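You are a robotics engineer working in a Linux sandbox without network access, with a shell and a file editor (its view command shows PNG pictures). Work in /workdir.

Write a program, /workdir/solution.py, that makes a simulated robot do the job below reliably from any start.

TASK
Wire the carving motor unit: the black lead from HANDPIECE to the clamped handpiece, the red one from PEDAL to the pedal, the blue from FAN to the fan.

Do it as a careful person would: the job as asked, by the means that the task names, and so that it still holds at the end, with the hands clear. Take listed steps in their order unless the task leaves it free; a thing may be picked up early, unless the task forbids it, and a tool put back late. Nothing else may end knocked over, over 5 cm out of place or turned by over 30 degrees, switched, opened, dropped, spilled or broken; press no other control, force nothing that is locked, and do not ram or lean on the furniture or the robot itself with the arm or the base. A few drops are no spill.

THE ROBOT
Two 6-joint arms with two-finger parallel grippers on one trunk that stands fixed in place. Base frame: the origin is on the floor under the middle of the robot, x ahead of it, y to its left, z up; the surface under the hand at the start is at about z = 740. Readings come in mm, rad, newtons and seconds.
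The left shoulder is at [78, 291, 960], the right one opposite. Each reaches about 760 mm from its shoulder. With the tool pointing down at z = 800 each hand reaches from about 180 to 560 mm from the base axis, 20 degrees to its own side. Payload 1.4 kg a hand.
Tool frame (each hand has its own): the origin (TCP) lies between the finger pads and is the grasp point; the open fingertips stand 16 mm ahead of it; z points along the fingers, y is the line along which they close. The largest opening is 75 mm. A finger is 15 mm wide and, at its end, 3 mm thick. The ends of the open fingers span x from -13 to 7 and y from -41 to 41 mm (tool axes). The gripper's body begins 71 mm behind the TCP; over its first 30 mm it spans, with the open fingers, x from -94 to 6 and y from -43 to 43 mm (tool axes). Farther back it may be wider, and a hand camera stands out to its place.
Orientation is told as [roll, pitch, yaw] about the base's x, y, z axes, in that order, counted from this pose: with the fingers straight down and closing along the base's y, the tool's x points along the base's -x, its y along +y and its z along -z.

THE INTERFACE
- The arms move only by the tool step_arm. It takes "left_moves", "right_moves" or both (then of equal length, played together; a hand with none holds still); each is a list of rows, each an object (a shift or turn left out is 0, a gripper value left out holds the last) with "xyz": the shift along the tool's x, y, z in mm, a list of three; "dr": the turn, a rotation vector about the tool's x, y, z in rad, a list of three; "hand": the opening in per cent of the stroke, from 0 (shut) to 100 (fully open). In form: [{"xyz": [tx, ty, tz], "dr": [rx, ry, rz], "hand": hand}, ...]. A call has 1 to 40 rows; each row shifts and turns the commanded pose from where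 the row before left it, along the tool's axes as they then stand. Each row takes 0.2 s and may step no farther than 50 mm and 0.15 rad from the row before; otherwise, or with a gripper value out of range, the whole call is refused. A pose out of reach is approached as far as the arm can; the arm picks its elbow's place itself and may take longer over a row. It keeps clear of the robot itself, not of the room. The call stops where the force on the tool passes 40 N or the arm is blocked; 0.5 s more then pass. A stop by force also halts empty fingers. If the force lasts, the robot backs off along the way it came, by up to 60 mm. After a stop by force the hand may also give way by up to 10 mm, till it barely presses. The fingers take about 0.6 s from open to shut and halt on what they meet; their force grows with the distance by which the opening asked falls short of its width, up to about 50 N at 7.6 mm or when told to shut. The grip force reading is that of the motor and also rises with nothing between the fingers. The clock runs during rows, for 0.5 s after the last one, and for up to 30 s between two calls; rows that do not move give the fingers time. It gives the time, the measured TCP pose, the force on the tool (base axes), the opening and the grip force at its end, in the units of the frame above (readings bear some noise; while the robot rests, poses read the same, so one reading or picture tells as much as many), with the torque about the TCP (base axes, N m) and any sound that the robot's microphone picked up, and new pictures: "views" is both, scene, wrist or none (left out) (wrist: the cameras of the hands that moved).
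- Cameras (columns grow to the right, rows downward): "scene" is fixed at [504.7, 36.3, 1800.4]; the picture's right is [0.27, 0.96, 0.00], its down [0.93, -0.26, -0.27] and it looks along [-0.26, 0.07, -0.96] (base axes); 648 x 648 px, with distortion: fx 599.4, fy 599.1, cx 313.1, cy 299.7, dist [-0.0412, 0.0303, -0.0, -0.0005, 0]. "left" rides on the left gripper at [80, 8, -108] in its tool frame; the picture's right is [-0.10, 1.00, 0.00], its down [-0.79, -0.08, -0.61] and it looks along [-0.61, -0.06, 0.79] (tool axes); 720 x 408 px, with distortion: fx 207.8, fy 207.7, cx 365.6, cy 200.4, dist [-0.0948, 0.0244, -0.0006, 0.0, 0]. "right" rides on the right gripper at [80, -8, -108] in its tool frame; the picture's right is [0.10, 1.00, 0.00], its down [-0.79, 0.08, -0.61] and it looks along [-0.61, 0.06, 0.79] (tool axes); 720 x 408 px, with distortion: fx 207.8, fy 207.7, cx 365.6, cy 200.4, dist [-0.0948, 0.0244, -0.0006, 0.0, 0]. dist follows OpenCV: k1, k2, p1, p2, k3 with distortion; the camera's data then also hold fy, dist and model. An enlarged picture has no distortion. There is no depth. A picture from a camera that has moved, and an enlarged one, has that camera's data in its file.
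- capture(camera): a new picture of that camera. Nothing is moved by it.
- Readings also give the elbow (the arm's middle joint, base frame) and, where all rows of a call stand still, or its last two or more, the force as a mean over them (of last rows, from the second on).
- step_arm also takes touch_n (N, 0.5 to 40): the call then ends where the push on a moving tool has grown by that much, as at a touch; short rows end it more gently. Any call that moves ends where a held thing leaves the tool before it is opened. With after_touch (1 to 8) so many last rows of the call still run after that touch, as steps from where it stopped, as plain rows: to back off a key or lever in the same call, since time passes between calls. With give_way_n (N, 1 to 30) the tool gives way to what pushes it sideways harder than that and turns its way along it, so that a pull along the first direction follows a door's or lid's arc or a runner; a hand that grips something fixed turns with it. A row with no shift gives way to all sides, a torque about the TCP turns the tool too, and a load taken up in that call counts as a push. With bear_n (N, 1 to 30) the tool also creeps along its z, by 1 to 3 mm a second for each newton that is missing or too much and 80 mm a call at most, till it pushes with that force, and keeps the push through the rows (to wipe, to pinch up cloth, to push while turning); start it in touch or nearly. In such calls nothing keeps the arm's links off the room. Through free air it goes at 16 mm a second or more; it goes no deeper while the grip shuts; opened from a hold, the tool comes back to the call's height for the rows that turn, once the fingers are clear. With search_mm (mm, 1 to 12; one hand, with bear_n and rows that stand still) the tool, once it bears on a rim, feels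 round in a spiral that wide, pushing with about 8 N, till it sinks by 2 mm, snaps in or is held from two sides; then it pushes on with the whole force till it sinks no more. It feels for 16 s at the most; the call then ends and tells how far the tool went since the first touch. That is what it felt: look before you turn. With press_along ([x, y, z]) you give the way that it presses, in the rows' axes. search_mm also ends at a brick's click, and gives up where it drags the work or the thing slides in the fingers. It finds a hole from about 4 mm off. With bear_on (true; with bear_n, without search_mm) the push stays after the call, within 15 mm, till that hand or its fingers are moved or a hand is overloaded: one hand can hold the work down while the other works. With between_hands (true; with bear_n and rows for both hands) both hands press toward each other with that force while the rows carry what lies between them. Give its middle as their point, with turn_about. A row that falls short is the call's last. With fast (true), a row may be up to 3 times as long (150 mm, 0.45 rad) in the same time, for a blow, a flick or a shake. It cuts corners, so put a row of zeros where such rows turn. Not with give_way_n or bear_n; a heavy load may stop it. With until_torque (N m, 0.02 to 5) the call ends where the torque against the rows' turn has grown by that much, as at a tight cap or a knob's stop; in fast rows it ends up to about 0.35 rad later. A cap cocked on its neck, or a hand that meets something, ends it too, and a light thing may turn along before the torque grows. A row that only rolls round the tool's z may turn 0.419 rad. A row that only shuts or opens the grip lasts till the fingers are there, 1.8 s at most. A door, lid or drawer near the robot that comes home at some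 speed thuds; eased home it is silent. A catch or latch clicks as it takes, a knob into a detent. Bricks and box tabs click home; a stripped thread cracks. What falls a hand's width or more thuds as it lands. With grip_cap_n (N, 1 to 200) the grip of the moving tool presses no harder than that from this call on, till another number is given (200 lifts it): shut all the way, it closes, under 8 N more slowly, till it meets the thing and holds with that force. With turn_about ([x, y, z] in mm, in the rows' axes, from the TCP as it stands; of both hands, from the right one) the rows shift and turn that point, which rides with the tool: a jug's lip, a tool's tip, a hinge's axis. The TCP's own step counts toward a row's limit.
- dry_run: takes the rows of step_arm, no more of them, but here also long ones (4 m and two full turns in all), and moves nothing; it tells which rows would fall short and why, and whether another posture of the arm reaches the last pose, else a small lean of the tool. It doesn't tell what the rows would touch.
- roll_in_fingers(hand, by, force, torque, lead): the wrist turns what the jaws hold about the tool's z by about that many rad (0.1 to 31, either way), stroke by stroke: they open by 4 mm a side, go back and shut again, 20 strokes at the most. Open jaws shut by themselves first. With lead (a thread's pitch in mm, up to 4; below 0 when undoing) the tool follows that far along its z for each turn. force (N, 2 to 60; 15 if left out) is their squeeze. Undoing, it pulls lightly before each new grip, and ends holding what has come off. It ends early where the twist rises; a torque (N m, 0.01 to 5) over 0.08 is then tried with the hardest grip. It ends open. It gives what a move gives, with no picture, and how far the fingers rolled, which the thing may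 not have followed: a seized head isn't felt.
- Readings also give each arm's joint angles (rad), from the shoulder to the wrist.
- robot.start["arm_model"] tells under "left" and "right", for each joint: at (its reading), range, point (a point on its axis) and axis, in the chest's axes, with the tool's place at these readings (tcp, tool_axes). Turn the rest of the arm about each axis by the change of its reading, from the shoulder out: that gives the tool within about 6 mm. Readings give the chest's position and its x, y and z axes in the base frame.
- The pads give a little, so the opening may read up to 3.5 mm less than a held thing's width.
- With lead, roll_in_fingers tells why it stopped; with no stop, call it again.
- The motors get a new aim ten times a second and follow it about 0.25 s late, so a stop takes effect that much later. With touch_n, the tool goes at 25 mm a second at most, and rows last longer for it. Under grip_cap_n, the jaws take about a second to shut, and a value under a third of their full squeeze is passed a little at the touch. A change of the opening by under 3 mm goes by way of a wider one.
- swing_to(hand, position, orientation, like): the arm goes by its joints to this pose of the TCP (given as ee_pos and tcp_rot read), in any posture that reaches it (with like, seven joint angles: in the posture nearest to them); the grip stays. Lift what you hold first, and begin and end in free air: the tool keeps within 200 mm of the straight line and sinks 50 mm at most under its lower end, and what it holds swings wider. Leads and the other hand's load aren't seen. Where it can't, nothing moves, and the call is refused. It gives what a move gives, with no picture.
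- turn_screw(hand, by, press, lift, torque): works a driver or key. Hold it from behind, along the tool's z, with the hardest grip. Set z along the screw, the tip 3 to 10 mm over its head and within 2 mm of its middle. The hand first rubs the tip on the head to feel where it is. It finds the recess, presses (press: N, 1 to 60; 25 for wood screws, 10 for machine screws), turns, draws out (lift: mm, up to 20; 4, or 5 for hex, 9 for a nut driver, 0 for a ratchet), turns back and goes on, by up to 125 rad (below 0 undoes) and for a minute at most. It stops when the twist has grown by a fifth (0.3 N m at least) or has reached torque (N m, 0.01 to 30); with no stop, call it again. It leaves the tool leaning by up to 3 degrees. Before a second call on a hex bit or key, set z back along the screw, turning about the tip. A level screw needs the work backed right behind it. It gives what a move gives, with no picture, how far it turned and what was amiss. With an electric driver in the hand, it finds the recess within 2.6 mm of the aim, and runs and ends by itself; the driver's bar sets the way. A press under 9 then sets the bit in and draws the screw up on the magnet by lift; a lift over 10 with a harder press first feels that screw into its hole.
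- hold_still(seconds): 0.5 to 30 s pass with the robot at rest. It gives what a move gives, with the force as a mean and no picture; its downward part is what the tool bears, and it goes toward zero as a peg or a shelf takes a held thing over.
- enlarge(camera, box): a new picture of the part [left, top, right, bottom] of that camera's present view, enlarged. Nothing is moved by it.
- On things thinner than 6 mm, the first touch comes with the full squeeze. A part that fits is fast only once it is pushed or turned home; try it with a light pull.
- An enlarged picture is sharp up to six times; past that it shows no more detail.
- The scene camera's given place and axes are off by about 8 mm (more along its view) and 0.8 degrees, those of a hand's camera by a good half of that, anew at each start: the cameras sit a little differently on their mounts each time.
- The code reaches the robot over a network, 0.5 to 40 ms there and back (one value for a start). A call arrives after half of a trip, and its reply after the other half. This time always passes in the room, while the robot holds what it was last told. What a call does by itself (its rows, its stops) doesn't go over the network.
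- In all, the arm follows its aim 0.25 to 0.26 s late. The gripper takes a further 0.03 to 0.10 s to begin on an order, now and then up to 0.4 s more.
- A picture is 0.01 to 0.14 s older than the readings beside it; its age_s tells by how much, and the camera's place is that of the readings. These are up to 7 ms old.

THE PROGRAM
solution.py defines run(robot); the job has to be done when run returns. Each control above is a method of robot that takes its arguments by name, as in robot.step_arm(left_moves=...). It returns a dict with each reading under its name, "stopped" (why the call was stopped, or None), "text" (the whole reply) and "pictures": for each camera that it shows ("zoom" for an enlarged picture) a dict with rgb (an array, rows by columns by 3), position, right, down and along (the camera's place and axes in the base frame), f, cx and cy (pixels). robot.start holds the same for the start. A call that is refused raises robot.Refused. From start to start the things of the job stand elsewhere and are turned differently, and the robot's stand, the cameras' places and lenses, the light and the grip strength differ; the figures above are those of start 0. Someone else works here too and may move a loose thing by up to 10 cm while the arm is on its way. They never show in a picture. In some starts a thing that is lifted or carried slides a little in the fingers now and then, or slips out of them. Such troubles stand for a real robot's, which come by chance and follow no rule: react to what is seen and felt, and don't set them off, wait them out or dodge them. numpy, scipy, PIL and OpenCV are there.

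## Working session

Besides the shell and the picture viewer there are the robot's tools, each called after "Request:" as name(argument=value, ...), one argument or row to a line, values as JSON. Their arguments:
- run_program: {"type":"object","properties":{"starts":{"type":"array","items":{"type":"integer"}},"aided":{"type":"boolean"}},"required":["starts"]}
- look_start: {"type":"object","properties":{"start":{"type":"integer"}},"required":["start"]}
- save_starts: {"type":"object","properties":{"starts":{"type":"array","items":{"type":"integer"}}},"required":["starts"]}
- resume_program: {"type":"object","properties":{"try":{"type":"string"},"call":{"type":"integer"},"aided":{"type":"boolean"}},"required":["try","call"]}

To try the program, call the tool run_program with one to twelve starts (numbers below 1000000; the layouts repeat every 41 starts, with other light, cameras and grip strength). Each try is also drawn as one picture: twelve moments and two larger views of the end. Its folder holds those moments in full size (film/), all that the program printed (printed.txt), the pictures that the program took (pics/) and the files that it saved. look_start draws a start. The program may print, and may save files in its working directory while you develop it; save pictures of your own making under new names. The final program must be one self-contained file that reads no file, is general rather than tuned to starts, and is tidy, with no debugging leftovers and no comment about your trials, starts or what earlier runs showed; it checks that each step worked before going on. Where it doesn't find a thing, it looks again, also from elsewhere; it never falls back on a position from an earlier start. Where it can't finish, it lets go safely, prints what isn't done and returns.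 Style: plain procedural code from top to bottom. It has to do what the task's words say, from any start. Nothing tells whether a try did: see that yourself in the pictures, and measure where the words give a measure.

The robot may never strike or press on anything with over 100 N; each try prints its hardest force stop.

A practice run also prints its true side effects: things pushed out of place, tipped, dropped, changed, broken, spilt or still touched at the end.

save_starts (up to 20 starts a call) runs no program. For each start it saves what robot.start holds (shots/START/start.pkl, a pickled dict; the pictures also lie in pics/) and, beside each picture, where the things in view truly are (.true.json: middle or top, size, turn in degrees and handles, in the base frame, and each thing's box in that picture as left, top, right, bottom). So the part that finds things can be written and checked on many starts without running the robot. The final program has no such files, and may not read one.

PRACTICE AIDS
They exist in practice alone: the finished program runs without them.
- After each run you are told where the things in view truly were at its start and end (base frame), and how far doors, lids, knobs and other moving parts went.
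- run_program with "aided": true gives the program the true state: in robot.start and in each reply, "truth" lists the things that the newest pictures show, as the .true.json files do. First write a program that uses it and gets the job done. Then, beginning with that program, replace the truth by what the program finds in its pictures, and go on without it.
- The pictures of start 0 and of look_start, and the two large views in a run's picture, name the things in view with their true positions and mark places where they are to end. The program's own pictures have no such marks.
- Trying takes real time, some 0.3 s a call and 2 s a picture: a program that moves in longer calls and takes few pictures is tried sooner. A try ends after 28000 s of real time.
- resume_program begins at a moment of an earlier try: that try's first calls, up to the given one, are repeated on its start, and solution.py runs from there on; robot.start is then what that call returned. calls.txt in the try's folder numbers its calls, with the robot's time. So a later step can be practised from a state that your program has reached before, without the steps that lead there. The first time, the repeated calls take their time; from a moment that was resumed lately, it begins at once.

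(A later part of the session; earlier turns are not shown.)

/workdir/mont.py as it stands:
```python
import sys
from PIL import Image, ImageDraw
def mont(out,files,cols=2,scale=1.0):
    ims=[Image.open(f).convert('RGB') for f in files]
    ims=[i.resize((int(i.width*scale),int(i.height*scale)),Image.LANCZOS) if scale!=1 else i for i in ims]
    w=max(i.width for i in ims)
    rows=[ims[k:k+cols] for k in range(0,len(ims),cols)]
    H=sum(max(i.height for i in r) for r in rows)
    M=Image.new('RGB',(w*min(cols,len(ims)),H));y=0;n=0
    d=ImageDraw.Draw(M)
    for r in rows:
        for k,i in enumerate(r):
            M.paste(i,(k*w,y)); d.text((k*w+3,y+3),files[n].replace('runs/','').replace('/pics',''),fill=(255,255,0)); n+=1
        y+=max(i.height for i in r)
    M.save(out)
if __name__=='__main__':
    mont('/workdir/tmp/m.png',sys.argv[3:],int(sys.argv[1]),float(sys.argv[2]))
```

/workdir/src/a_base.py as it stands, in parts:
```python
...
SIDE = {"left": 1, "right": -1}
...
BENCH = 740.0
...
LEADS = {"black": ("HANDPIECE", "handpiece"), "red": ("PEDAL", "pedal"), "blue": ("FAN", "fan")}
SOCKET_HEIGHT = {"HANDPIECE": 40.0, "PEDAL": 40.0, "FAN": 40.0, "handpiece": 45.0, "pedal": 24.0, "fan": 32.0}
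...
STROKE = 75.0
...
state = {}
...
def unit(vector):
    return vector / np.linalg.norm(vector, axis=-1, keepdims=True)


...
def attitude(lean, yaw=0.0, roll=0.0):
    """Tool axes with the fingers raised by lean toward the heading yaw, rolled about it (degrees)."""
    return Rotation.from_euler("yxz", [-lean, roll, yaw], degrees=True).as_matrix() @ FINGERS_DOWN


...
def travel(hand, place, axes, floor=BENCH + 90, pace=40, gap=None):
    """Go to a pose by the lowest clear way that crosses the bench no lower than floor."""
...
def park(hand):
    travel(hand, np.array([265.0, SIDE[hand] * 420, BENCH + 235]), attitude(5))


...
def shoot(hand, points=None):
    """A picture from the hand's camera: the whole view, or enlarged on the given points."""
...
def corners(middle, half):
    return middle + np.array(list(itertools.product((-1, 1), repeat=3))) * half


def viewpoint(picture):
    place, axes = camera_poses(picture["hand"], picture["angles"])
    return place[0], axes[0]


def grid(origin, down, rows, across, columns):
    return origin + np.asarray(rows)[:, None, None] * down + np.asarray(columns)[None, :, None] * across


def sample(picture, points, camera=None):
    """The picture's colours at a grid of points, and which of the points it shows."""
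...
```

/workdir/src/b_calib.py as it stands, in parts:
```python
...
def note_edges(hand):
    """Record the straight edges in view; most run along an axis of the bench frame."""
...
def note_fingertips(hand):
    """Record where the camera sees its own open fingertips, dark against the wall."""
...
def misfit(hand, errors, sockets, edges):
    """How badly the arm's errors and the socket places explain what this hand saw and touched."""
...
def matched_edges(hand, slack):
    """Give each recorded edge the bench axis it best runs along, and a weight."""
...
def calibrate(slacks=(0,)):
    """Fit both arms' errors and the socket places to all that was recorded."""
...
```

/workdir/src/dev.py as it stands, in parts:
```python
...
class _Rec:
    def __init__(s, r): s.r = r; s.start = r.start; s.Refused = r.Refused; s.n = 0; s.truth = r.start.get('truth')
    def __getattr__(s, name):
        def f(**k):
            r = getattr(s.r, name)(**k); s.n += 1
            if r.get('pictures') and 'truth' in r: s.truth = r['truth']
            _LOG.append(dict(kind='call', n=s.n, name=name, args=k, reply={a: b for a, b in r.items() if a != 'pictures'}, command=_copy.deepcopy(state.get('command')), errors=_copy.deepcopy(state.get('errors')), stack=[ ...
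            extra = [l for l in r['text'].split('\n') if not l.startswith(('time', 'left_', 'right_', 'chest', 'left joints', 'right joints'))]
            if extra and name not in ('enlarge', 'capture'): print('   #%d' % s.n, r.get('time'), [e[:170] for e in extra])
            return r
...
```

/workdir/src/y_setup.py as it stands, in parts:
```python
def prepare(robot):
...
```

```bash
cd /workdir && python - <<'E'
s=open('src/dev.py').read()
s=s.replace("s.truth = r.start.get('truth')\n","s.truth = r.start.get('truth'); s.known = {t['name']: t for t in s.truth or []}\n")
s=s.replace("s.truth = r['truth']\n","s.truth = r['truth']; s.known.update({t['name']: t for t in s.truth})\n")
open('src/dev.py','w').write(s)
E
cat > src/x_collect.py <<'E'
def run(robot):
    prepare(robot)
    for hand in SIDE: park(hand)
    for hand,side in SIDE.items():
        travel(hand,np.array([330.,side*130,BENCH+240]),attitude(55),gap=STROKE); note_fingertips(hand)
        travel(hand,np.array([300.,side*80,BENCH+160]),attitude(35,-side*80),gap=20); note_edges(hand)
        for y in (30,190,350):
            travel(hand,np.array([310.,side*y,BENCH+160]),attitude(38)); note_edges(hand)
            shoot(hand,corners([480,side*y,BENCH+40],[100,150,30]))
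        travel(hand,np.array([310.,side*380,BENCH+170]),attitude(22,side*65)); note_edges(hand)
        park(hand); note_edges(hand)
    calibrate((0.08,0.05,0.03,0.015,0.005,0))
    c=robot.known['clamped handpiece']['centre']
    x0,y0=c[0]+17,c[1]+210
    for hand,side in SIDE.items():
        print(hand,state['errors'][hand]/np.r_[[np.pi/180]*6,1,1,1,[np.pi/180]*6,1,1,1],len(state['tips'][hand]),(state['lag'][hand]*1000).round().tolist())
        y=y0-30+side*205
        travel(hand,np.array([x0-218.,y,BENCH+235]),attitude(15,side*5)); note_edges(hand)
        shoot(hand,corners([x0-170,y,BENCH],[110,260,0]))
        park(hand)
E
cat src/a_base.py src/b_calib.py src/y_setup.py src/x_collect.py src/dev.py > solution.py
```

```text
(no output)
```

Request:
run_program(
  starts=[0,10,12,17,5,8],
  aided=true,
)

```text
start 0: the program ran to its end; ended at 58 s after 44 calls; force stops 0; side effects: none; picture: runs/011_start0/film.png
truly, at the start (base frame, mm): red lead middle [308.0, -14.0, 743.0]; red plug middle [330.0, 215.0, 747.0], turned -1.0 degrees; red plug middle [287.0, -243.0, 747.0], turned 16.0 degrees; blue lead middle [368.0, 225.0, 743.0]; blue plug middle [312.0, 448.0, 747.0], turned 104.0 degrees; blue plug middle [425.0, 2.0, 748.0], turned -75.0 degrees; black lead middle [406.0, -18.0, 743.0]; black plug middle [420.0, 211.0, 747.0], turned 97.0 degrees; black plug middle [395.0, -248.0, 747.0], turned 79.0 degrees; carving motor unit middle [521.0, 110.0, 800.0], turned -90.0 degrees; clamped handpiece middle [504.0, -100.0, 772.0], turned -90.0 degrees; dust fan middle [529.0, 370.0, 837.0], turned -90.0 degrees; speed pedal middle [516.0, -240.0, 765.0], turned -90.0 degrees
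truly, at the end (base frame, mm): red lead middle [308.0, -14.0, 743.0]; red plug middle [330.0, 215.0, 747.0], turned -1.0 degrees; red plug middle [287.0, -243.0, 747.0], turned 16.0 degrees; blue lead middle [368.0, 225.0, 743.0]; blue plug middle [312.0, 448.0, 747.0], turned 104.0 degrees; blue plug middle [425.0, 2.0, 748.0], turned -75.0 degrees; black lead middle [406.0, -18.0, 743.0]; black plug middle [420.0, 211.0, 747.0], turned 97.0 degrees; black plug middle [395.0, -248.0, 747.0], turned 79.0 degrees; gold ball burr middle [325.0, 595.0, 770.0], turned -90.0 degrees; dust fan middle [529.0, 370.0, 837.0], turned -90.0 degrees; blue taper burr middle [325.0, 635.0, 771.0], turned -90.0 degrees; pierced panel middle [360.0, -650.0, 794.0], turned 0.0 degrees; ribbed lock ring middle [170.0, 600.0, 755.0], turned -90.0 degrees; burr block middle [325.0, 635.0, 750.0], turned -90.0 degrees; lantern post middle [243.0, -700.0, 810.0], turned 0.0 degrees
left [-0.3  0.1  0.1  0.9 -0.8 -4.9  1.  -2.6 -1.  -0.1  0.1  0.  -0.3 -0.9  0.1  0.   0.   0. ] 2 [[10.0, 11.0, 14.0, 12.0, 14.0, 12.0], [4.0, 15.0, 18.0, 13.0, 9.0, 9.0]]
right [ 1.   0.3  0.3  2.1  3.5 -2.5 -0.3 -0.5  1.9 -0.   0.  -0.  -0.  -0.8  0.4  0.   0.   0. ] 2 [[7.0, 13.0, 15.0, 10.0, 13.0, 11.0], [8.0, 14.0, 17.0, 13.0, 14.0, 12.0]]
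real 85 s, cpu 1 s, pics 24

start 10: the program ran to its end; ended at 56 s after 44 calls; force stops 0; side effects: none; picture: runs/011_start10/film.png
truly, at the start (base frame, mm): red lead middle [459.0, -196.0, 743.0]; red plug middle [435.0, 32.0, 747.0], turned 45.0 degrees; red plug middle [477.0, -424.0, 747.0], turned -98.0 degrees; blue lead middle [495.0, 26.0, 743.0]; blue plug middle [493.0, 256.0, 747.0], turned 93.0 degrees; blue plug middle [498.0, -204.0, 747.0], turned -172.0 degrees; black lead middle [429.0, -48.0, 744.0]; black plug middle [391.0, 178.0, 747.0], turned -47.0 degrees; black plug middle [507.0, -262.0, 748.0], turned -62.0 degrees; ribbed lock ring middle [270.0, 450.0, 755.0], turned -90.0 degrees; gold ball burr middle [425.0, 445.0, 770.0], turned -90.0 degrees; blue taper burr middle [425.0, 485.0, 771.0], turned -90.0 degrees; collet spindle middle [425.0, 525.0, 789.0], turned -90.0 degrees; nose tip middle [300.0, 525.0, 745.0], turned -90.0 degrees; burr block middle [425.0, 485.0, 750.0], turned -90.0 degrees; drive coupling middle [200.0, 530.0, 750.0], turned -90.0 degrees
truly, at the end (base frame, mm): red lead middle [459.0, -196.0, 743.0]; red plug middle [435.0, 32.0, 747.0], turned 45.0 degrees; red plug middle [477.0, -424.0, 747.0], turned -98.0 degrees; blue lead middle [495.0, 26.0, 743.0]; blue plug middle [493.0, 256.0, 747.0], turned 93.0 degrees; blue plug middle [498.0, -204.0, 747.0], turned -172.0 degrees; black lead middle [429.0, -48.0, 744.0]; black plug middle [391.0, 178.0, 747.0], turned -47.0 degrees; black plug middle [507.0, -262.0, 748.0], turned -62.0 degrees; ribbed lock ring middle [270.0, 450.0, 755.0], turned -90.0 degrees; gold ball burr middle [425.0, 445.0, 770.0],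 turned -90.0 degrees; nose tip middle [300.0, 525.0, 745.0], turned -90.0 degrees; drive coupling middle [200.0, 530.0, 750.0], turned -90.0 degrees; blue taper burr middle [425.0, 485.0, 771.0], turned -90.0 degrees; collet spindle middle [425.0, 525.0, 789.0], turned -90.0 degrees; burr block middle [425.0, 485.0, 750.0], turned -90.0 degrees
left [-0.1  0.1  0.1  0.9 -0.6 -0.8  0.8  0.1  2.9 -0.2  0.2  0.1  0.2 -0.7  0.   0.   0.   0. ] 2 [[7.0, 14.0, 12.0, 13.0, 14.0, 11.0], [6.0, 16.0, 19.0, 11.0, 13.0, 12.0]]
right [ 0.1  0.3  0.3  1.9  0.6 -0.4  1.6  4.9 -0.2 -0.5 -0.1  0.1 -0.5 -0.6  0.1  0.   0.   0. ] 2 [[8.0, 11.0, 12.0, 14.0, 12.0, 12.0], [7.0, 14.0, 17.0, 12.0, 11.0, 12.0]]
real 92 s, cpu 1 s, pics 24

start 12: the program ran to its end; ended at 58 s after 44 calls; force stops 0; side effects: none; picture: runs/011_start12/film.png
truly, at the start (base frame, mm): red lead middle [477.0, -36.0, 743.0]; red plug middle [509.0, 192.0, 747.0], turned 60.0 degrees; red plug middle [440.0, -263.0, 747.0], turned -3.0 degrees; blue lead middle [481.0, 251.0, 743.0]; blue plug middle [531.0, 475.0, 747.0], turned 85.0 degrees; blue plug middle [419.0, 29.0, 748.0], turned -107.0 degrees; black lead middle [437.0, 74.0, 743.0]; black plug middle [418.0, 302.0, 747.0], turned -43.0 degrees; black plug middle [469.0, -153.0, 748.0], turned -76.0 degrees; lantern post middle [297.0, -650.0, 810.0], turned 0.0 degrees; lantern post middle [343.0, -650.0, 810.0], turned 0.0 degrees; pierced panel middle [460.0, -600.0, 794.0], turned 0.0 degrees; pierced panel middle [460.0, -630.0, 794.0], turned 0.0 degrees; pierced panel middle [460.0, -660.0, 794.0], turned 0.0 degrees; post block middle [320.0, -695.0, 752.0], turned -90.0 degrees; lantern post middle [343.0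, -740.0, 810.0], turned 0.0 degrees
truly, at the end (base frame, mm): red lead middle [477.0, -36.0, 743.0]; red plug middle [509.0, 192.0, 747.0], turned 60.0 degrees; red plug middle [440.0, -263.0, 747.0], turned -3.0 degrees; blue lead middle [481.0, 251.0, 743.0]; blue plug middle [531.0, 475.0, 747.0], turned 85.0 degrees; blue plug middle [419.0, 29.0, 748.0], turned -107.0 degrees; black lead middle [437.0, 74.0, 743.0]; black plug middle [418.0, 302.0, 747.0], turned -43.0 degrees; black plug middle [469.0, -153.0, 748.0], turned -76.0 degrees; lantern post middle [297.0, -650.0, 810.0], turned 0.0 degrees; lantern post middle [343.0, -650.0, 810.0], turned 0.0 degrees; pierced panel middle [460.0, -600.0, 794.0], turned 0.0 degrees; pierced panel middle [460.0, -630.0, 794.0], turned 0.0 degrees; gold ball burr middle [425.0, 645.0, 770.0], turned -90.0 degrees; pierced panel middle [460.0, -660.0, 794.0], turned 0.0 degrees; post block middle [320.0, -695.0, 752.0], turned -90.0 degrees
left [-0.1  0.1  0.1  1.   0.4  1.3  0.5 -1.9  6.9 -0.1 -0.1  0.2 -0.3 -0.7  0.1  0.   0.   0. ] 2 [[8.0, 11.0, 14.0, 12.0, 12.0, 10.0], [7.0, 15.0, 17.0, 15.0, 11.0, 12.0]]
right [-0.   0.2  0.2  1.4 -1.9 -1.3  0.1  4.4 -2.6 -0.4 -0.2 -0.1 -0.1 -1.  -0.   0.   0.   0. ] 2 [[9.0, 14.0, 13.0, 13.0, 12.0, 12.0], [6.0, 15.0, 19.0, 13.0, 10.0, 10.0]]
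real 88 s, cpu 1 s, pics 24

start 17: the program ran to its end; ended at 57 s after 44 calls; force stops 0; side effects: none; picture: runs/011_start17/film.png
truly, at the start (base frame, mm): red lead middle [327.0, -102.0, 743.0]; red plug middle [376.0, 122.0, 747.0], turned 85.0 degrees; red plug middle [271.0, -325.0, 747.0], turned 77.0 degrees; blue lead middle [301.0, 219.0, 743.0]; blue plug middle [333.0, 447.0, 747.0], turned 77.0 degrees; blue plug middle [266.0, -8.0, 747.0], turned -124.0 degrees; black lead middle [323.0, -31.0, 744.0]; black plug middle [279.0, 195.0, 748.0], turned -79.0 degrees; black plug middle [358.0, -258.0, 747.0], turned -60.0 degrees; clamped handpiece middle [454.0, -100.0, 772.0], turned -90.0 degrees; speed pedal middle [466.0, -240.0, 765.0], turned -90.0 degrees; carving motor unit middle [471.0, 110.0, 800.0], turned -90.0 degrees; dust fan middle [479.0, 370.0, 837.0], turned -90.0 degrees
truly, at the end (base frame, mm): red lead middle [327.0, -102.0, 743.0]; red plug middle [376.0, 122.0, 747.0], turned 85.0 degrees; red plug middle [271.0, -325.0, 747.0], turned 77.0 degrees; blue lead middle [301.0, 219.0, 743.0]; blue plug middle [333.0, 447.0, 747.0], turned 77.0 degrees; blue plug middle [266.0, -8.0, 747.0], turned -124.0 degrees; black lead middle [323.0, -31.0, 744.0]; black plug middle [279.0, 195.0, 748.0], turned -79.0 degrees; black plug middle [358.0, -258.0, 747.0], turned -60.0 degrees; dust fan middle [479.0, 370.0, 837.0], turned -90.0 degrees; gold ball burr middle [275.0, 595.0, 770.0], turned -90.0 degrees; blue taper burr middle [275.0, 635.0, 771.0], turned -90.0 degrees; pierced panel middle [310.0, -650.0, 794.0], turned 0.0 degrees; burr block middle [275.0, 635.0, 750.0], turned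 -90.0 degrees; pierced panel middle [310.0, -680.0, 794.0], turned 0.0 degrees; collet spindle middle [275.0, 675.0, 789.0], turned -90.0 degrees
left [-0.3  0.2  0.2  1.3 -0.  -2.1  4.8 -1.1  1.8  0.1 -0.1  0.   0.  -0.6  0.1  0.   0.   0. ] 2 [[9.0, 10.0, 15.0, 12.0, 13.0, 12.0], [7.0, 15.0, 15.0, 15.0, 10.0, 11.0]]
right [ 0.6  0.2  0.2  1.6  2.1  1.9 -2.8 -1.7  3.6  0.1 -0.3  0.1 -0.4 -0.3  0.3  0.   0.   0. ] 2 [[9.0, 9.0, 13.0, 12.0, 14.0, 12.0], [8.0, 14.0, 13.0, 11.0, 10.0, 10.0]]
real 91 s, cpu 1 s, pics 24

start 5: the program ran to its end; ended at 58 s after 44 calls; force stops 0; side effects: none; picture: runs/011_start5/film.png
truly, at the start (base frame, mm): red lead middle [378.0, -210.0, 743.0]; red plug middle [297.0, -6.0, 751.0], turned 168.0 degrees; red plug middle [398.0, -437.0, 747.0], turned 16.0 degrees; blue lead middle [340.0, 104.0, 743.0]; blue plug middle [310.0, 332.0, 747.0], turned 152.0 degrees; blue plug middle [360.0, -126.0, 748.0], turned -89.0 degrees; black lead middle [287.0, -55.0, 743.0]; black plug middle [279.0, 175.0, 747.0], turned -160.0 degrees; black plug middle [295.0, -284.0, 747.0], turned 75.0 degrees; carving motor unit middle [521.0, 10.0, 800.0], turned -90.0 degrees; clamped handpiece middle [504.0, -200.0, 772.0], turned -90.0 degrees; dust fan middle [529.0, 270.0, 837.0], turned -90.0 degrees; speed pedal middle [516.0, -340.0, 765.0], turned -90.0 degrees
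truly, at the end (base frame, mm): red lead middle [378.0, -210.0, 743.0]; red plug middle [297.0, -6.0, 751.0], turned 168.0 degrees; red plug middle [398.0, -437.0, 747.0], turned 16.0 degrees; blue lead middle [340.0, 104.0, 743.0]; blue plug middle [310.0, 332.0, 747.0], turned 152.0 degrees; blue plug middle [360.0, -126.0, 748.0], turned -89.0 degrees; black lead middle [287.0, -55.0, 743.0]; black plug middle [279.0, 175.0, 747.0], turned -160.0 degrees; black plug middle [295.0, -284.0, 747.0], turned 75.0 degrees; gold ball burr middle [325.0, 495.0, 770.0], turned -90.0 degrees; blue taper burr middle [325.0, 535.0, 771.0], turned -90.0 degrees; collet spindle middle [325.0, 575.0, 789.0], turned -90.0 degrees; burr block middle [325.0, 535.0, 750.0], turned -90.0 degrees; ribbed lock ring middle [170.0, 500.0, 755.0], turned -90.0 degrees; nose tip middle [200.0, 575.0, 745.0], turned -90.0 degrees; dust fan middle [529.0, 270.0, 837.0], turned -90.0 degrees
left [ 0.   0.5  0.5  3.9 -0.5 -0.9 -0.8 -0.6  0.5  0.2 -0.1 -0.4 -0.4 -0.3 -0.   0.   0.   0. ] 2 [[7.0, 8.0, 14.0, 10.0, 12.0, 11.0], [7.0, 15.0, 12.0, 14.0, 8.0, 9.0]]
right [ 0.3  0.2  0.2  1.8 -0.3  2.1  0.5 -4.3 -4.3  0.   0.2 -0.  -0.2 -1.   0.1  0.   0.   0. ] 2 [[7.0, 16.0, 14.0, 11.0, 13.0, 10.0], [5.0, 15.0, 17.0, 14.0, 10.0, 9.0]]
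real 85 s, cpu 1 s, pics 24

start 8: the program ran to its end; ended at 56 s after 44 calls; force stops 0; side effects: none; picture: runs/011_start8/film.png
truly, at the start (base frame, mm): red lead middle [387.0, -61.0, 745.0]; red plug middle [411.0, 157.0, 749.0], turned 2.0 degrees; red plug middle [356.0, -282.0, 747.0], turned -168.0 degrees; blue lead middle [393.0, 71.0, 743.0]; blue plug middle [428.0, 294.0, 747.0], turned -102.0 degrees; blue plug middle [384.0, -151.0, 747.0], turned 116.0 degrees; black lead middle [413.0, -44.0, 743.0]; black plug middle [378.0, 181.0, 748.0], turned -77.0 degrees; black plug middle [421.0, -272.0, 747.0], turned 58.0 degrees; gold ball burr middle [325.0, 495.0, 770.0], turned -90.0 degrees; blue taper burr middle [325.0, 535.0, 771.0], turned -90.0 degrees; collet spindle middle [325.0, 575.0, 789.0], turned -90.0 degrees; burr block middle [325.0, 535.0, 750.0], turned -90.0 degrees; ribbed lock ring middle [170.0, 500.0, 755.0], turned -90.0 degrees; clamped handpiece middle [504.0, -200.0, 772.0], turned -90.0 degrees; nose tip middle [200.0, 575.0, 745.0], turned -90.0 degrees
truly, at the end (base frame, mm): red lead middle [387.0, -61.0, 745.0]; red plug middle [411.0, 157.0, 749.0], turned 2.0 degrees; red plug middle [356.0, -282.0, 747.0], turned -168.0 degrees; blue lead middle [393.0, 71.0, 743.0]; blue plug middle [428.0, 294.0, 747.0], turned -102.0 degrees; blue plug middle [384.0, -151.0, 747.0], turned 116.0 degrees; black lead middle [413.0, -44.0, 743.0]; black plug middle [378.0, 181.0, 748.0], turned -77.0 degrees; black plug middle [421.0, -272.0, 747.0], turned 58.0 degrees; gold ball burr middle [325.0, 495.0, 770.0], turned -90.0 degrees; blue taper burr middle [325.0, 535.0, 771.0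], turned -90.0 degrees; ribbed lock ring middle [170.0, 500.0, 755.0], turned -90.0 degrees; collet spindle middle [325.0, 575.0, 789.0], turned -90.0 degrees; burr block middle [325.0, 535.0, 750.0], turned -90.0 degrees; nose tip middle [200.0, 575.0, 745.0], turned -90.0 degrees; speed pedal middle [516.0, -340.0, 765.0], turned -90.0 degrees
left [ 0.3  0.   0.   0.1  1.   4.1 -5.7 -0.1  6.  -0.1  0.4  0.2 -0.1 -1.1 -0.1  0.   0.   0. ] 2 [[7.0, 12.0, 15.0, 9.0, 12.0, 10.0], [8.0, 15.0, 14.0, 17.0, 10.0, 10.0]]
right [ 0.6 -0.1 -0.1 -0.4  2.8  2.8 -0.7 -3.2  5.3 -0.2  0.5  0.5 -0.2 -1.   0.3  0.   0.   0. ] 2 [[6.0, 12.0, 14.0, 10.0, 11.0, 10.0], [7.0, 15.0, 16.0, 16.0, 9.0, 11.0]]
real 84 s, cpu 1 s, pics 24
```

```bash
cd /workdir && ls runs/011_start5/pics | grep png | tr '\n' ' ' && python mont.py 3 0.7 $(ls runs/011_start5/pics/*.png | sed -n '4,13p;24,25p')
```

```text
000_left.png 000_right.png 000_scene.png 005_zoom.png 008_left.png 010_left.png 011_zoom.png 014_left.png 015_zoom.png 017_left.png 018_zoom.png 021_left.png 023_left.png 026_zoom.png 028_right.png 031_right.png 032_zoom.png 034_right.png 035_zoom.png 037_right.png 038_zoom.png 041_right.png 043_right.png 046_left.png 047_zoom.png 050_right.png 052_zoom.png 
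```

View /workdir/tmp/m.png

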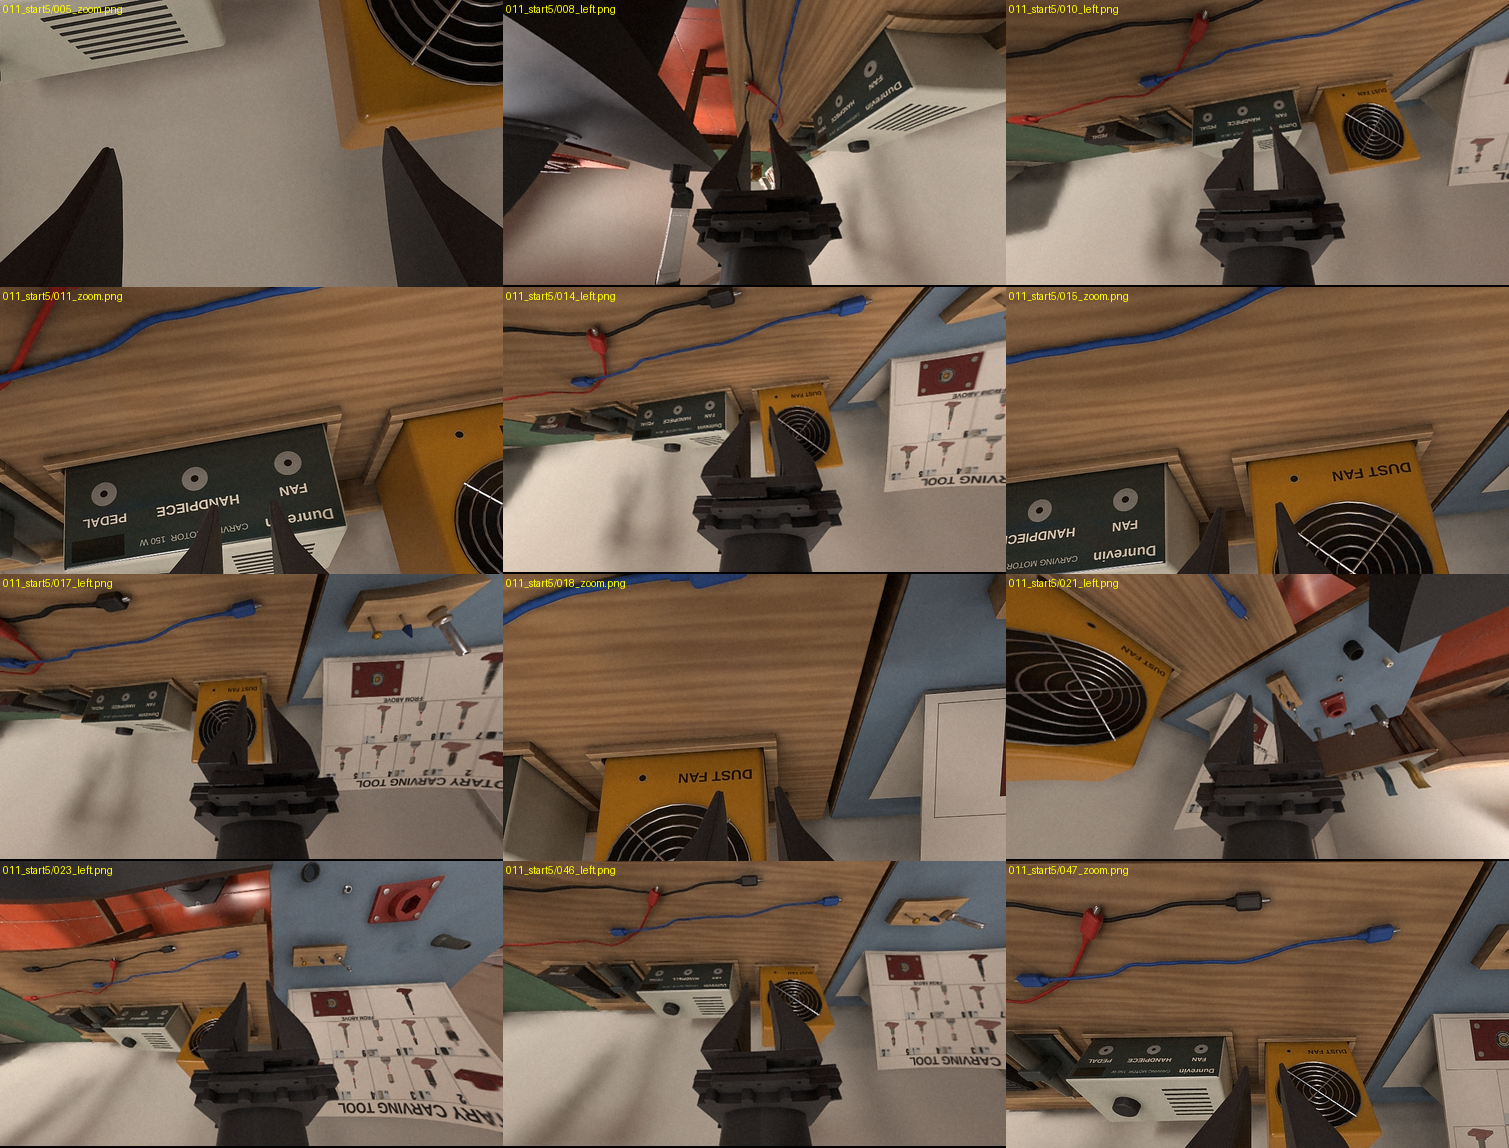

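```bash
cd /workdir && cat > off.py <<'E'
import pickle,types,time,sys,glob,copy
_parts=sorted(glob.glob('/workdir/src/[a-w]_*.py'))+['/workdir/src/y_setup.py']
for _f in _parts: exec(compile(open(_f).read(),_f,'exec'))
np.set_printoptions(precision=1,suppress=True,linewidth=200)
LAY={0:(521,110),1:(521,-40),2:(571,160),3:(571,110),4:(571,-40),5:(521,10),6:(521,-40),7:(521,60),8:(521,10),9:(571,110),10:(621,-40),11:(521,-40),12:(621,160),13:(521,110),14:(621,210),15:(521,110),16:(571,160),17:(471,110),18:(571,110),19:(471,110)}
def true_sockets(s):
    x0,y0=LAY[s%41]
    return {k:np.array(v,float) for k,v in dict(HANDPIECE=(x0-62.5,y0,780),PEDAL=(x0-62.5,y0-78,780),FAN=(x0-62.5,y0+78,780),handpiece=(x0-96.5,y0-210,785),pedal=(x0-72.5,y0-350,764),fan=(x0-47.5,y0+225,772)).items()}
def load(run):
    d=pickle.load(open('/workdir/runs/%s/log.pkl'%run,'rb'))
    prepare(types.SimpleNamespace(start=d['start']))
    state.update(d['state'])
    pics=[e for e in d['log'] if e['kind']=='pic']
    for e in pics: e['pic']['rgb']=cv2.imdecode(e['pic']['rgb'],-1)
    return d,pics
def save(ims,cols=1,name='/workdir/tmp/m.png',scale=1):
    ims=[np.clip(np.dstack([i]*3) if i.ndim==2 else i,0,255).astype(np.uint8) for i in ims]
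    h=max(i.shape[0] for i in ims)+2;w=max(i.shape[1] for i in ims)+2
    M=np.zeros((h*((len(ims)+cols-1)//cols),w*cols,3),np.uint8)
    for k,i in enumerate(ims): M[k//cols*h:k//cols*h+i.shape[0],k%cols*w:k%cols*w+i.shape[1]]=i
    if scale!=1: M=cv2.resize(M,None,fx=scale,fy=scale,interpolation=cv2.INTER_AREA if scale<1 else cv2.INTER_NEAREST)
    cv2.imwrite(name,M[...,::-1])
E
cat > t12.py <<'E'
exec(open('off.py').read())
ims=[]
for s in (0,5,8,10,12,17):
    d,pics=load('011_start%d'%s); T=true_sockets(s)
    band=[e for e in pics if e['by']=='run'][:6]
    for name in ('handpiece','pedal','HANDPIECE'):
        k=0
        for e in sorted(band,key=lambda e:abs(viewpoint(e['pic'])[0][1]-T[name][1]))[:2]:
            c,sh=sample(e['pic'],grid(T[name],-Z,np.arange(-32,25,.33),-Y,np.arange(-40,40,.33)))
            ims.append(255*(c/255)**.7*sh[...,None])
save(ims,6)
E
python t12.py
```

```text
(no output)
```

View /workdir/tmp/m.png

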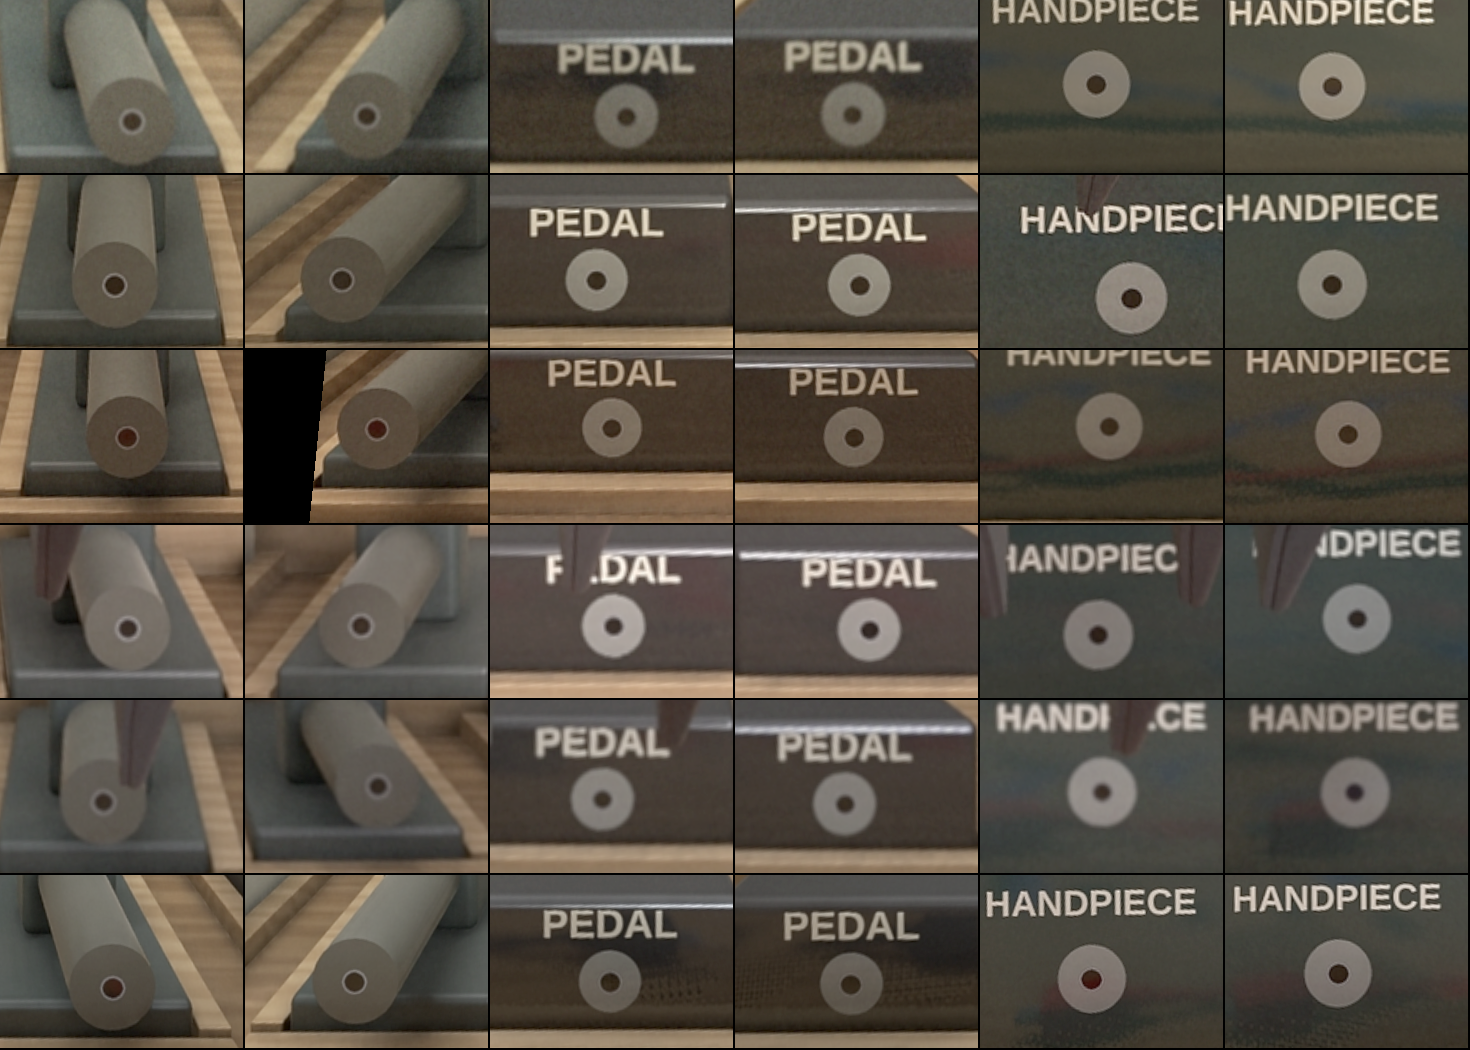

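```bash
cd /workdir && cat > src/c_sockets.py <<'E'
# ---------------------------------------------------------------- sockets

def ring_mean(image, inner, outer):
    """Mean over a ring (radii in pixels) round each pixel."""
    span = np.arange(-int(outer), int(outer) + 1)
    radius = np.hypot(span[:, None], span)
    kernel = ((radius >= inner) & (radius <= outer)).astype(np.float32)
    return cv2.filter2D(image, -1, kernel / kernel.sum())


def find_holes(picture, middle, half_width, half_height, cell):
    """Dark holes in even surroundings on the upright plane through middle, best first: (score, place, kind)."""
    points = grid(middle, Z, np.arange(-half_height - 14, half_height + 14, cell),
                  Y, np.arange(-half_width - 14, half_width + 14, cell))
    colours, shown = sample(picture, points)
    grey = colours[..., :2].mean(2)
    around = ring_mean(grey, 5 / cell, 8.3 / cell)
    uneven = np.sqrt(np.maximum(ring_mean(cv2.blur(grey, (3, 3)) ** 2, 5 / cell, 8.3 / cell) - around ** 2, 0))
    darkness = around - ring_mean(grey, 0, 2.6 / cell)
    score = darkness / (uneven + 0.04 * around + 0.5) * (ring_mean(shown.astype(np.float32), 0, 12 / cell) > 0.99)
    edge = int(14 / cell)
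    peaks = (score > 2.5) & (score == ndimage.maximum_filter(score, edge))
    holes = []
    for row, column in np.argwhere(peaks[edge:-edge, edge:-edge]) + edge:
        near = np.s_[row - edge:row + edge + 1, column - edge:column + edge + 1]
        radius = np.linalg.norm(points[near] - points[row, column], axis=2)
        weights = np.clip((around[row, column] - grey[near]) / darkness[row, column], 0.3, 0.7) - 0.3
        place = np.average(points[near][radius < 4.5], axis=0, weights=weights[radius < 4.5])
        red, _, blue = colours[near][(radius > 5) & (radius < 8)].mean(0)
        ringed = np.median(grey[near][(radius > 11.7) & (radius < 13)]) < 0.82 * around[row, column]
        holes.append((score[row, column], place, "fan" if blue < 0.3 * red else "ring" if ringed else "handpiece"))
    return sorted(holes, key=lambda hole: -hole[0])


def sweep_for_sockets(picture):
    """The sockets in a picture, each placed where its ray comes down to a socket's height."""
    eye, _ = viewpoint(picture)
    found = []
    for x in np.arange(eye[0] + 140, eye[0] + 480, 28):
        for _, seen, kind in find_holes(picture, np.array([x, eye[1], BENCH + 35]), 300, 26, 0.7):
            place = eye + (seen - eye) * (BENCH + SOCKET_HEIGHT.get(kind, 35) - eye[2]) / (seen[2] - eye[2])
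            found += [hole for hole in find_holes(picture, place, 3, 3, 0.35)[:1] if hole[2] == kind]
    found.sort(key=lambda hole: -hole[0])
    return [(*hole, picture) for index, hole in enumerate(found)
            if all(abs(hole[1][1] - better[1][1]) > 25 for better in found[:index])]


def label_ink(picture, socket):
    """How much lettering stands over a socket of the unit; it grows with the length of the word."""
    grey = sample(picture, grid(socket, Z, np.arange(17, 35, 0.5), Y, np.arange(-32, 32, 0.5)))[0].mean(2)
    return (cv2.morphologyEx(grey, cv2.MORPH_TOPHAT, np.ones((9, 9))) > 0.35 * np.median(grey)).any(0).mean()


def name_sockets(holes):
    """Group the holes of several pictures into the six sockets, by name; None unless all are there."""
    groups = []
    for hole in sorted(holes, key=lambda hole: -hole[0]):
        same = [group for group in groups if (np.abs(group[0][1] - hole[1])[:2] < [60, 32]).all()]
        same[0].append(hole) if same else groups.append([hole])
    groups.sort(key=lambda group: -sum(hole[0] for hole in group))
    kinds = {kind: [group for group in groups if group[0][2] == kind] for kind in ("ring", "fan", "handpiece")}
    if len(kinds["ring"]) < 4 or not kinds["fan"] or not kinds["handpiece"]:
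        return None
    middle = np.median([group[0][1][1] for group in kinds["ring"][:4]])
    *panel, pedal = sorted(kinds["ring"][:4], key=lambda group: abs(group[0][1][1] - middle))
    panel.sort(key=lambda group: np.median([label_ink(picture, place) for _, place, _, picture in group]))
    words = sorted((pair[0] for pair in LEADS.values()), key=len)
    return dict(zip(words, panel), pedal=pedal, fan=kinds["fan"][0], handpiece=kinds["handpiece"][0])


def note_sighting(name, picture, place):
    eye, axes = viewpoint(picture)
    state["sightings"][picture["hand"]].append((name, picture["angles"], unit(place - eye) @ axes))


E
cat > t13.py <<'E'
exec(open('off.py').read())
for s in (0,5,8,10,12,17):
    d,pics=load('011_start%d'%s); T=true_sockets(s)
    band=[e for e in pics if e['by']=='run'][:6]
    t=time.time()
    holes=sum([sweep_for_sockets(e['pic']) for e in band],[])
    named=name_sockets(holes)
    print(s,len(holes),sum(map(len,named.values())),'%.1fs'%(time.time()-t))
    for n,g in named.items():
        if s in(5,12): print('  ',n,[(round(float(h[0]),1),h[2][0],(h[1]-T[n])[:2].round().tolist(),round(label_ink(h[3],h[1]),2) if n.isupper() else '') for h in g])
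        for h in g: note_sighting(n,h[3],h[1])
        state['sockets'][n]=g[0][1]
    print('  spurious',[(round(float(h[0]),1),h[1],h[2]) for h in holes if not any(h is k for g in named.values() for k in g)])
    t=time.time();calibrate((0,0))
    print('  ',[(n,(state['sockets'][n]-T[n]).round(1).tolist()) for n in T],'%.1fs'%(time.time()-t))
    for hand in SIDE:
        r=misfit(hand,state['errors'][hand],state['sockets'],matched_edges(hand,0))[-3*len(state['sightings'][hand]):]
        print('  ',hand,state['errors'][hand]/np.r_[[np.pi/180]*6,1,1,1,[np.pi/180]*6,1,1,1],'res %.2f'%np.sqrt((r**2).mean()*3))
    d['state'].update({k:state[k] for k in ('errors','sockets','sightings')})
    pickle.dump(d['state'],open('tmp/state%d.pkl'%s,'wb'))
E
python t13.py
```

```text
0 16 16 2.2s
  spurious []
   [('HANDPIECE', [15.4, 5.3, -0.6]), ('PEDAL', [17.2, 1.4, -0.7]), ('FAN', [13.6, 7.3, -0.7]), ('handpiece', [10.0, -4.3, -0.1]), ('pedal', [-24.1, -2.1, 9.1]), ('fan', [2.1, 6.7, 0.1])] 0.3s
   left [-0.1  0.9 -0.8  1.1 -0.5 -4.9  0.9 -2.7 -1.  -0.1  0.1  0.  -0.4 -1.   0.1  2.3  4.7 -1.2] res 1.68
   right [ 0.4 -1.7  1.4  2.4  3.5 -3.1 -0.4 -1.4  2.3 -0.3  0.  -0.1 -0.2 -0.3  0.2 11.4  8.2 -4.5] res 6.65
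5 19 18 2.2s
   FAN [(17.6, 'r', [-1.0, -9.0], np.float64(0.36)), (17.6, 'r', [-8.0, -6.0], np.float64(0.36)), (14.9, 'r', [1.0, 8.0], np.float64(0.37))]
   PEDAL [(17.3, 'r', [2.0, 3.0], np.float64(0.62)), (16.4, 'r', [-5.0, -13.0], np.float64(0.62)), (14.6, 'r', [1.0, 6.0], np.float64(0.61))]
   HANDPIECE [(16.4, 'r', [-6.0, -9.0], np.float64(0.97)), (16.3, 'r', [-0.0, -14.0], np.float64(0.98)), (15.5, 'r', [1.0, 5.0], np.float64(0.97)), (2.7, 'r', [0.0, 7.0], np.float64(1.0))]
   pedal [(16.5, 'r', [-24.0, 11.0], ''), (16.0, 'r', [-22.0, 3.0], '')]
   fan [(15.1, 'f', [-12.0, -2.0], ''), (14.9, 'f', [-13.0, -2.0], ''), (14.4, 'f', [-19.0, -8.0], '')]
   handpiece [(13.2, 'h', [-7.0, 2.0], ''), (12.0, 'h', [-6.0, 3.0], ''), (11.0, 'h', [-4.0, 5.0], '')]
  spurious [(2.5, array([407.5, 316.8, 785.1]), 'handpiece')]
   [('HANDPIECE', [-6.7, -2.9, 1.2]), ('PEDAL', [-5.8, -2.8, -0.1]), ('FAN', [-5.4, -2.0, -0.0]), ('handpiece', [-8.8, 0.2, 0.0]), ('pedal', [-15.6, 4.6, 0.4]), ('fan', [-9.3, -0.9, 0.1])] 0.4s
   left [-0.2 -0.3  0.9  4.5 -0.6 -1.3 -0.9 -0.5  0.6  0.2 -0.1 -0.4 -0.4 -0.4  0.1  7.4 -1.  -0.4] res 0.76
   right [ 0.5 -0.4  2.   0.7 -0.1  2.4  0.3 -4.3 -4.4  0.   0.3 -0.   0.1 -1.2  0.2  5.5 -2.6  1.2] res 1.40
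8 17 17 2.0s
  spurious []
   [('HANDPIECE', [14.9, -0.8, 1.7]), ('PEDAL', [15.3, -2.3, 1.3]), ('FAN', [15.9, 0.7, 1.4]), ('handpiece', [7.0, -1.0, 0.0]), ('pedal', [-3.5, 3.5, 0.3]), ('fan', [11.1, 2.6, 0.1])] 0.4s
   left [ 0.2  0.5 -0.1 -0.5  1.   4.1 -6.  -0.1  5.9 -0.1  0.5  0.2 -0.1 -1.1 -0.1  3.4  3.8  2.1] res 0.87
   right [ 0.8 -0.9  1.3 -0.9  3.3  3.  -0.8 -3.3  5.4 -0.2  0.5  0.5  0.3 -1.   0.3  7.6  1.7 -1. ] res 2.35
10 24 21 2.7s
  spurious [(2.7, array([502.8, 155.9, 785. ]), 'handpiece'), (2.7, array([393.9, 435.9, 784.7]), 'handpiece'), (2.6, array([394.7, 471.4, 784.4]), 'handpiece')]
   [('HANDPIECE', [9.7, -2.4, 0.0]), ('PEDAL', [9.4, -3.5, 0.1]), ('FAN', [2.9, -1.7, -0.7]), ('handpiece', [-5.8, -2.3, 0.1]), ('pedal', [-25.1, 6.7, 0.3]), ('fan', [3.6, 1.4, 0.1])] 0.3s
   left [-0.2 -0.1  0.2  1.  -0.5 -0.9  0.7  0.2  2.8 -0.2  0.2  0.1  0.1 -0.7  0.1  1.6  1.  -0.3] res 0.95
   right [ 0.6 -0.4  1.1  1.9  1.1  0.2  1.5  5.   0.  -0.4 -0.1  0.1 -0.  -0.8  0.3 10.1 -3.7 -2.6] res 2.83
12 23 23 2.7s
   FAN [(15.5, 'r', [9.0, 20.0], np.float64(0.38)), (15.1, 'r', [15.0, -4.0], np.float64(0.38)), (14.7, 'r', [15.0, 2.0], np.float64(0.38)), (14.5, 'r', [14.0, 5.0], np.float64(0.38))]
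   PEDAL [(15.7, 'r', [19.0, -1.0], np.float64(0.53)), (15.5, 'r', [13.0, 16.0], np.float64(0.63)), (15.4, 'r', [19.0, -6.0], np.float64(0.62)), (15.2, 'r', [15.0, -11.0], np.float64(0.82)), (14.1, 'r', [9.0, 12.0], np.float64(0.63))]
   HANDPIECE [(15.5, 'r', [17.0, -2.0], np.float64(0.8)), (14.8, 'r', [15.0, -8.0], np.float64(0.96)), (14.7, 'r', [16.0, 3.0], np.float64(0.98)), (14.6, 'r', [9.0, 16.0], np.float64(0.95))]
   pedal [(14.1, 'r', [-28.0, 15.0], ''), (13.7, 'r', [-25.0, 2.0], ''), (13.7, 'r', [-15.0, 4.0], ''), (13.6, 'r', [-25.0, -6.0], '')]
   fan [(13.9, 'f', [-0.0, 1.0], ''), (12.2, 'f', [2.0, 2.0], '')]
   handpiece [(5.0, 'h', [-4.0, 6.0], ''), (4.8, 'h', [9.0, -6.0], ''), (4.8, 'h', [8.0, -7.0], ''), (4.6, 'h', [-0.0, 5.0], '')]
  spurious []
   [('HANDPIECE', [2.5, 6.5, -0.8]), ('PEDAL', [1.5, 4.8, -0.6]), ('FAN', [1.0, 6.4, -0.3]), ('handpiece', [4.4, 2.1, -0.2]), ('pedal', [-4.9, 3.0, 0.2]), ('fan', [4.4, 11.6, -0.1])] 0.4s
   left [-0.2  0.5 -0.1  1.2  0.6  1.4  1.  -1.9  6.6 -0.2 -0.1  0.1 -0.  -0.9  0.1 -3.8  6.3 -0. ] res 1.85
   right [-0.1 -0.6  1.4  0.9 -1.9 -1.4  0.   4.2 -2.6 -0.5 -0.2 -0.1 -0.1 -0.9 -0.1  5.7  0.3  1. ] res 0.93
17 15 15 2.1s
  spurious []
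   [('HANDPIECE', [2.5, 2.1, -0.5]), ('PEDAL', [1.2, 2.0, -0.0]), ('FAN', [1.0, 2.9, -0.1]), ('handpiece', [-2.8, 0.6, -0.0]), ('pedal', [-10.2, 2.0, -2.2]), ('fan', [-1.6, 4.0, 0.0])] 0.4s
   left [-0.3  0.8 -0.5  1.7  0.1 -2.4  5.1 -1.2  2.   0.  -0.2  0.  -0.1 -0.7  0.1  0.2 -0.3 -0.6] res 0.84
   right [ 0.5 -1.9  1.7  2.4  2.3  1.8 -2.8 -2.1  3.6 -0.1 -0.3 -0.  -0.2 -0.4  0.2  5.4  3.8 -2.2] res 2.12
```

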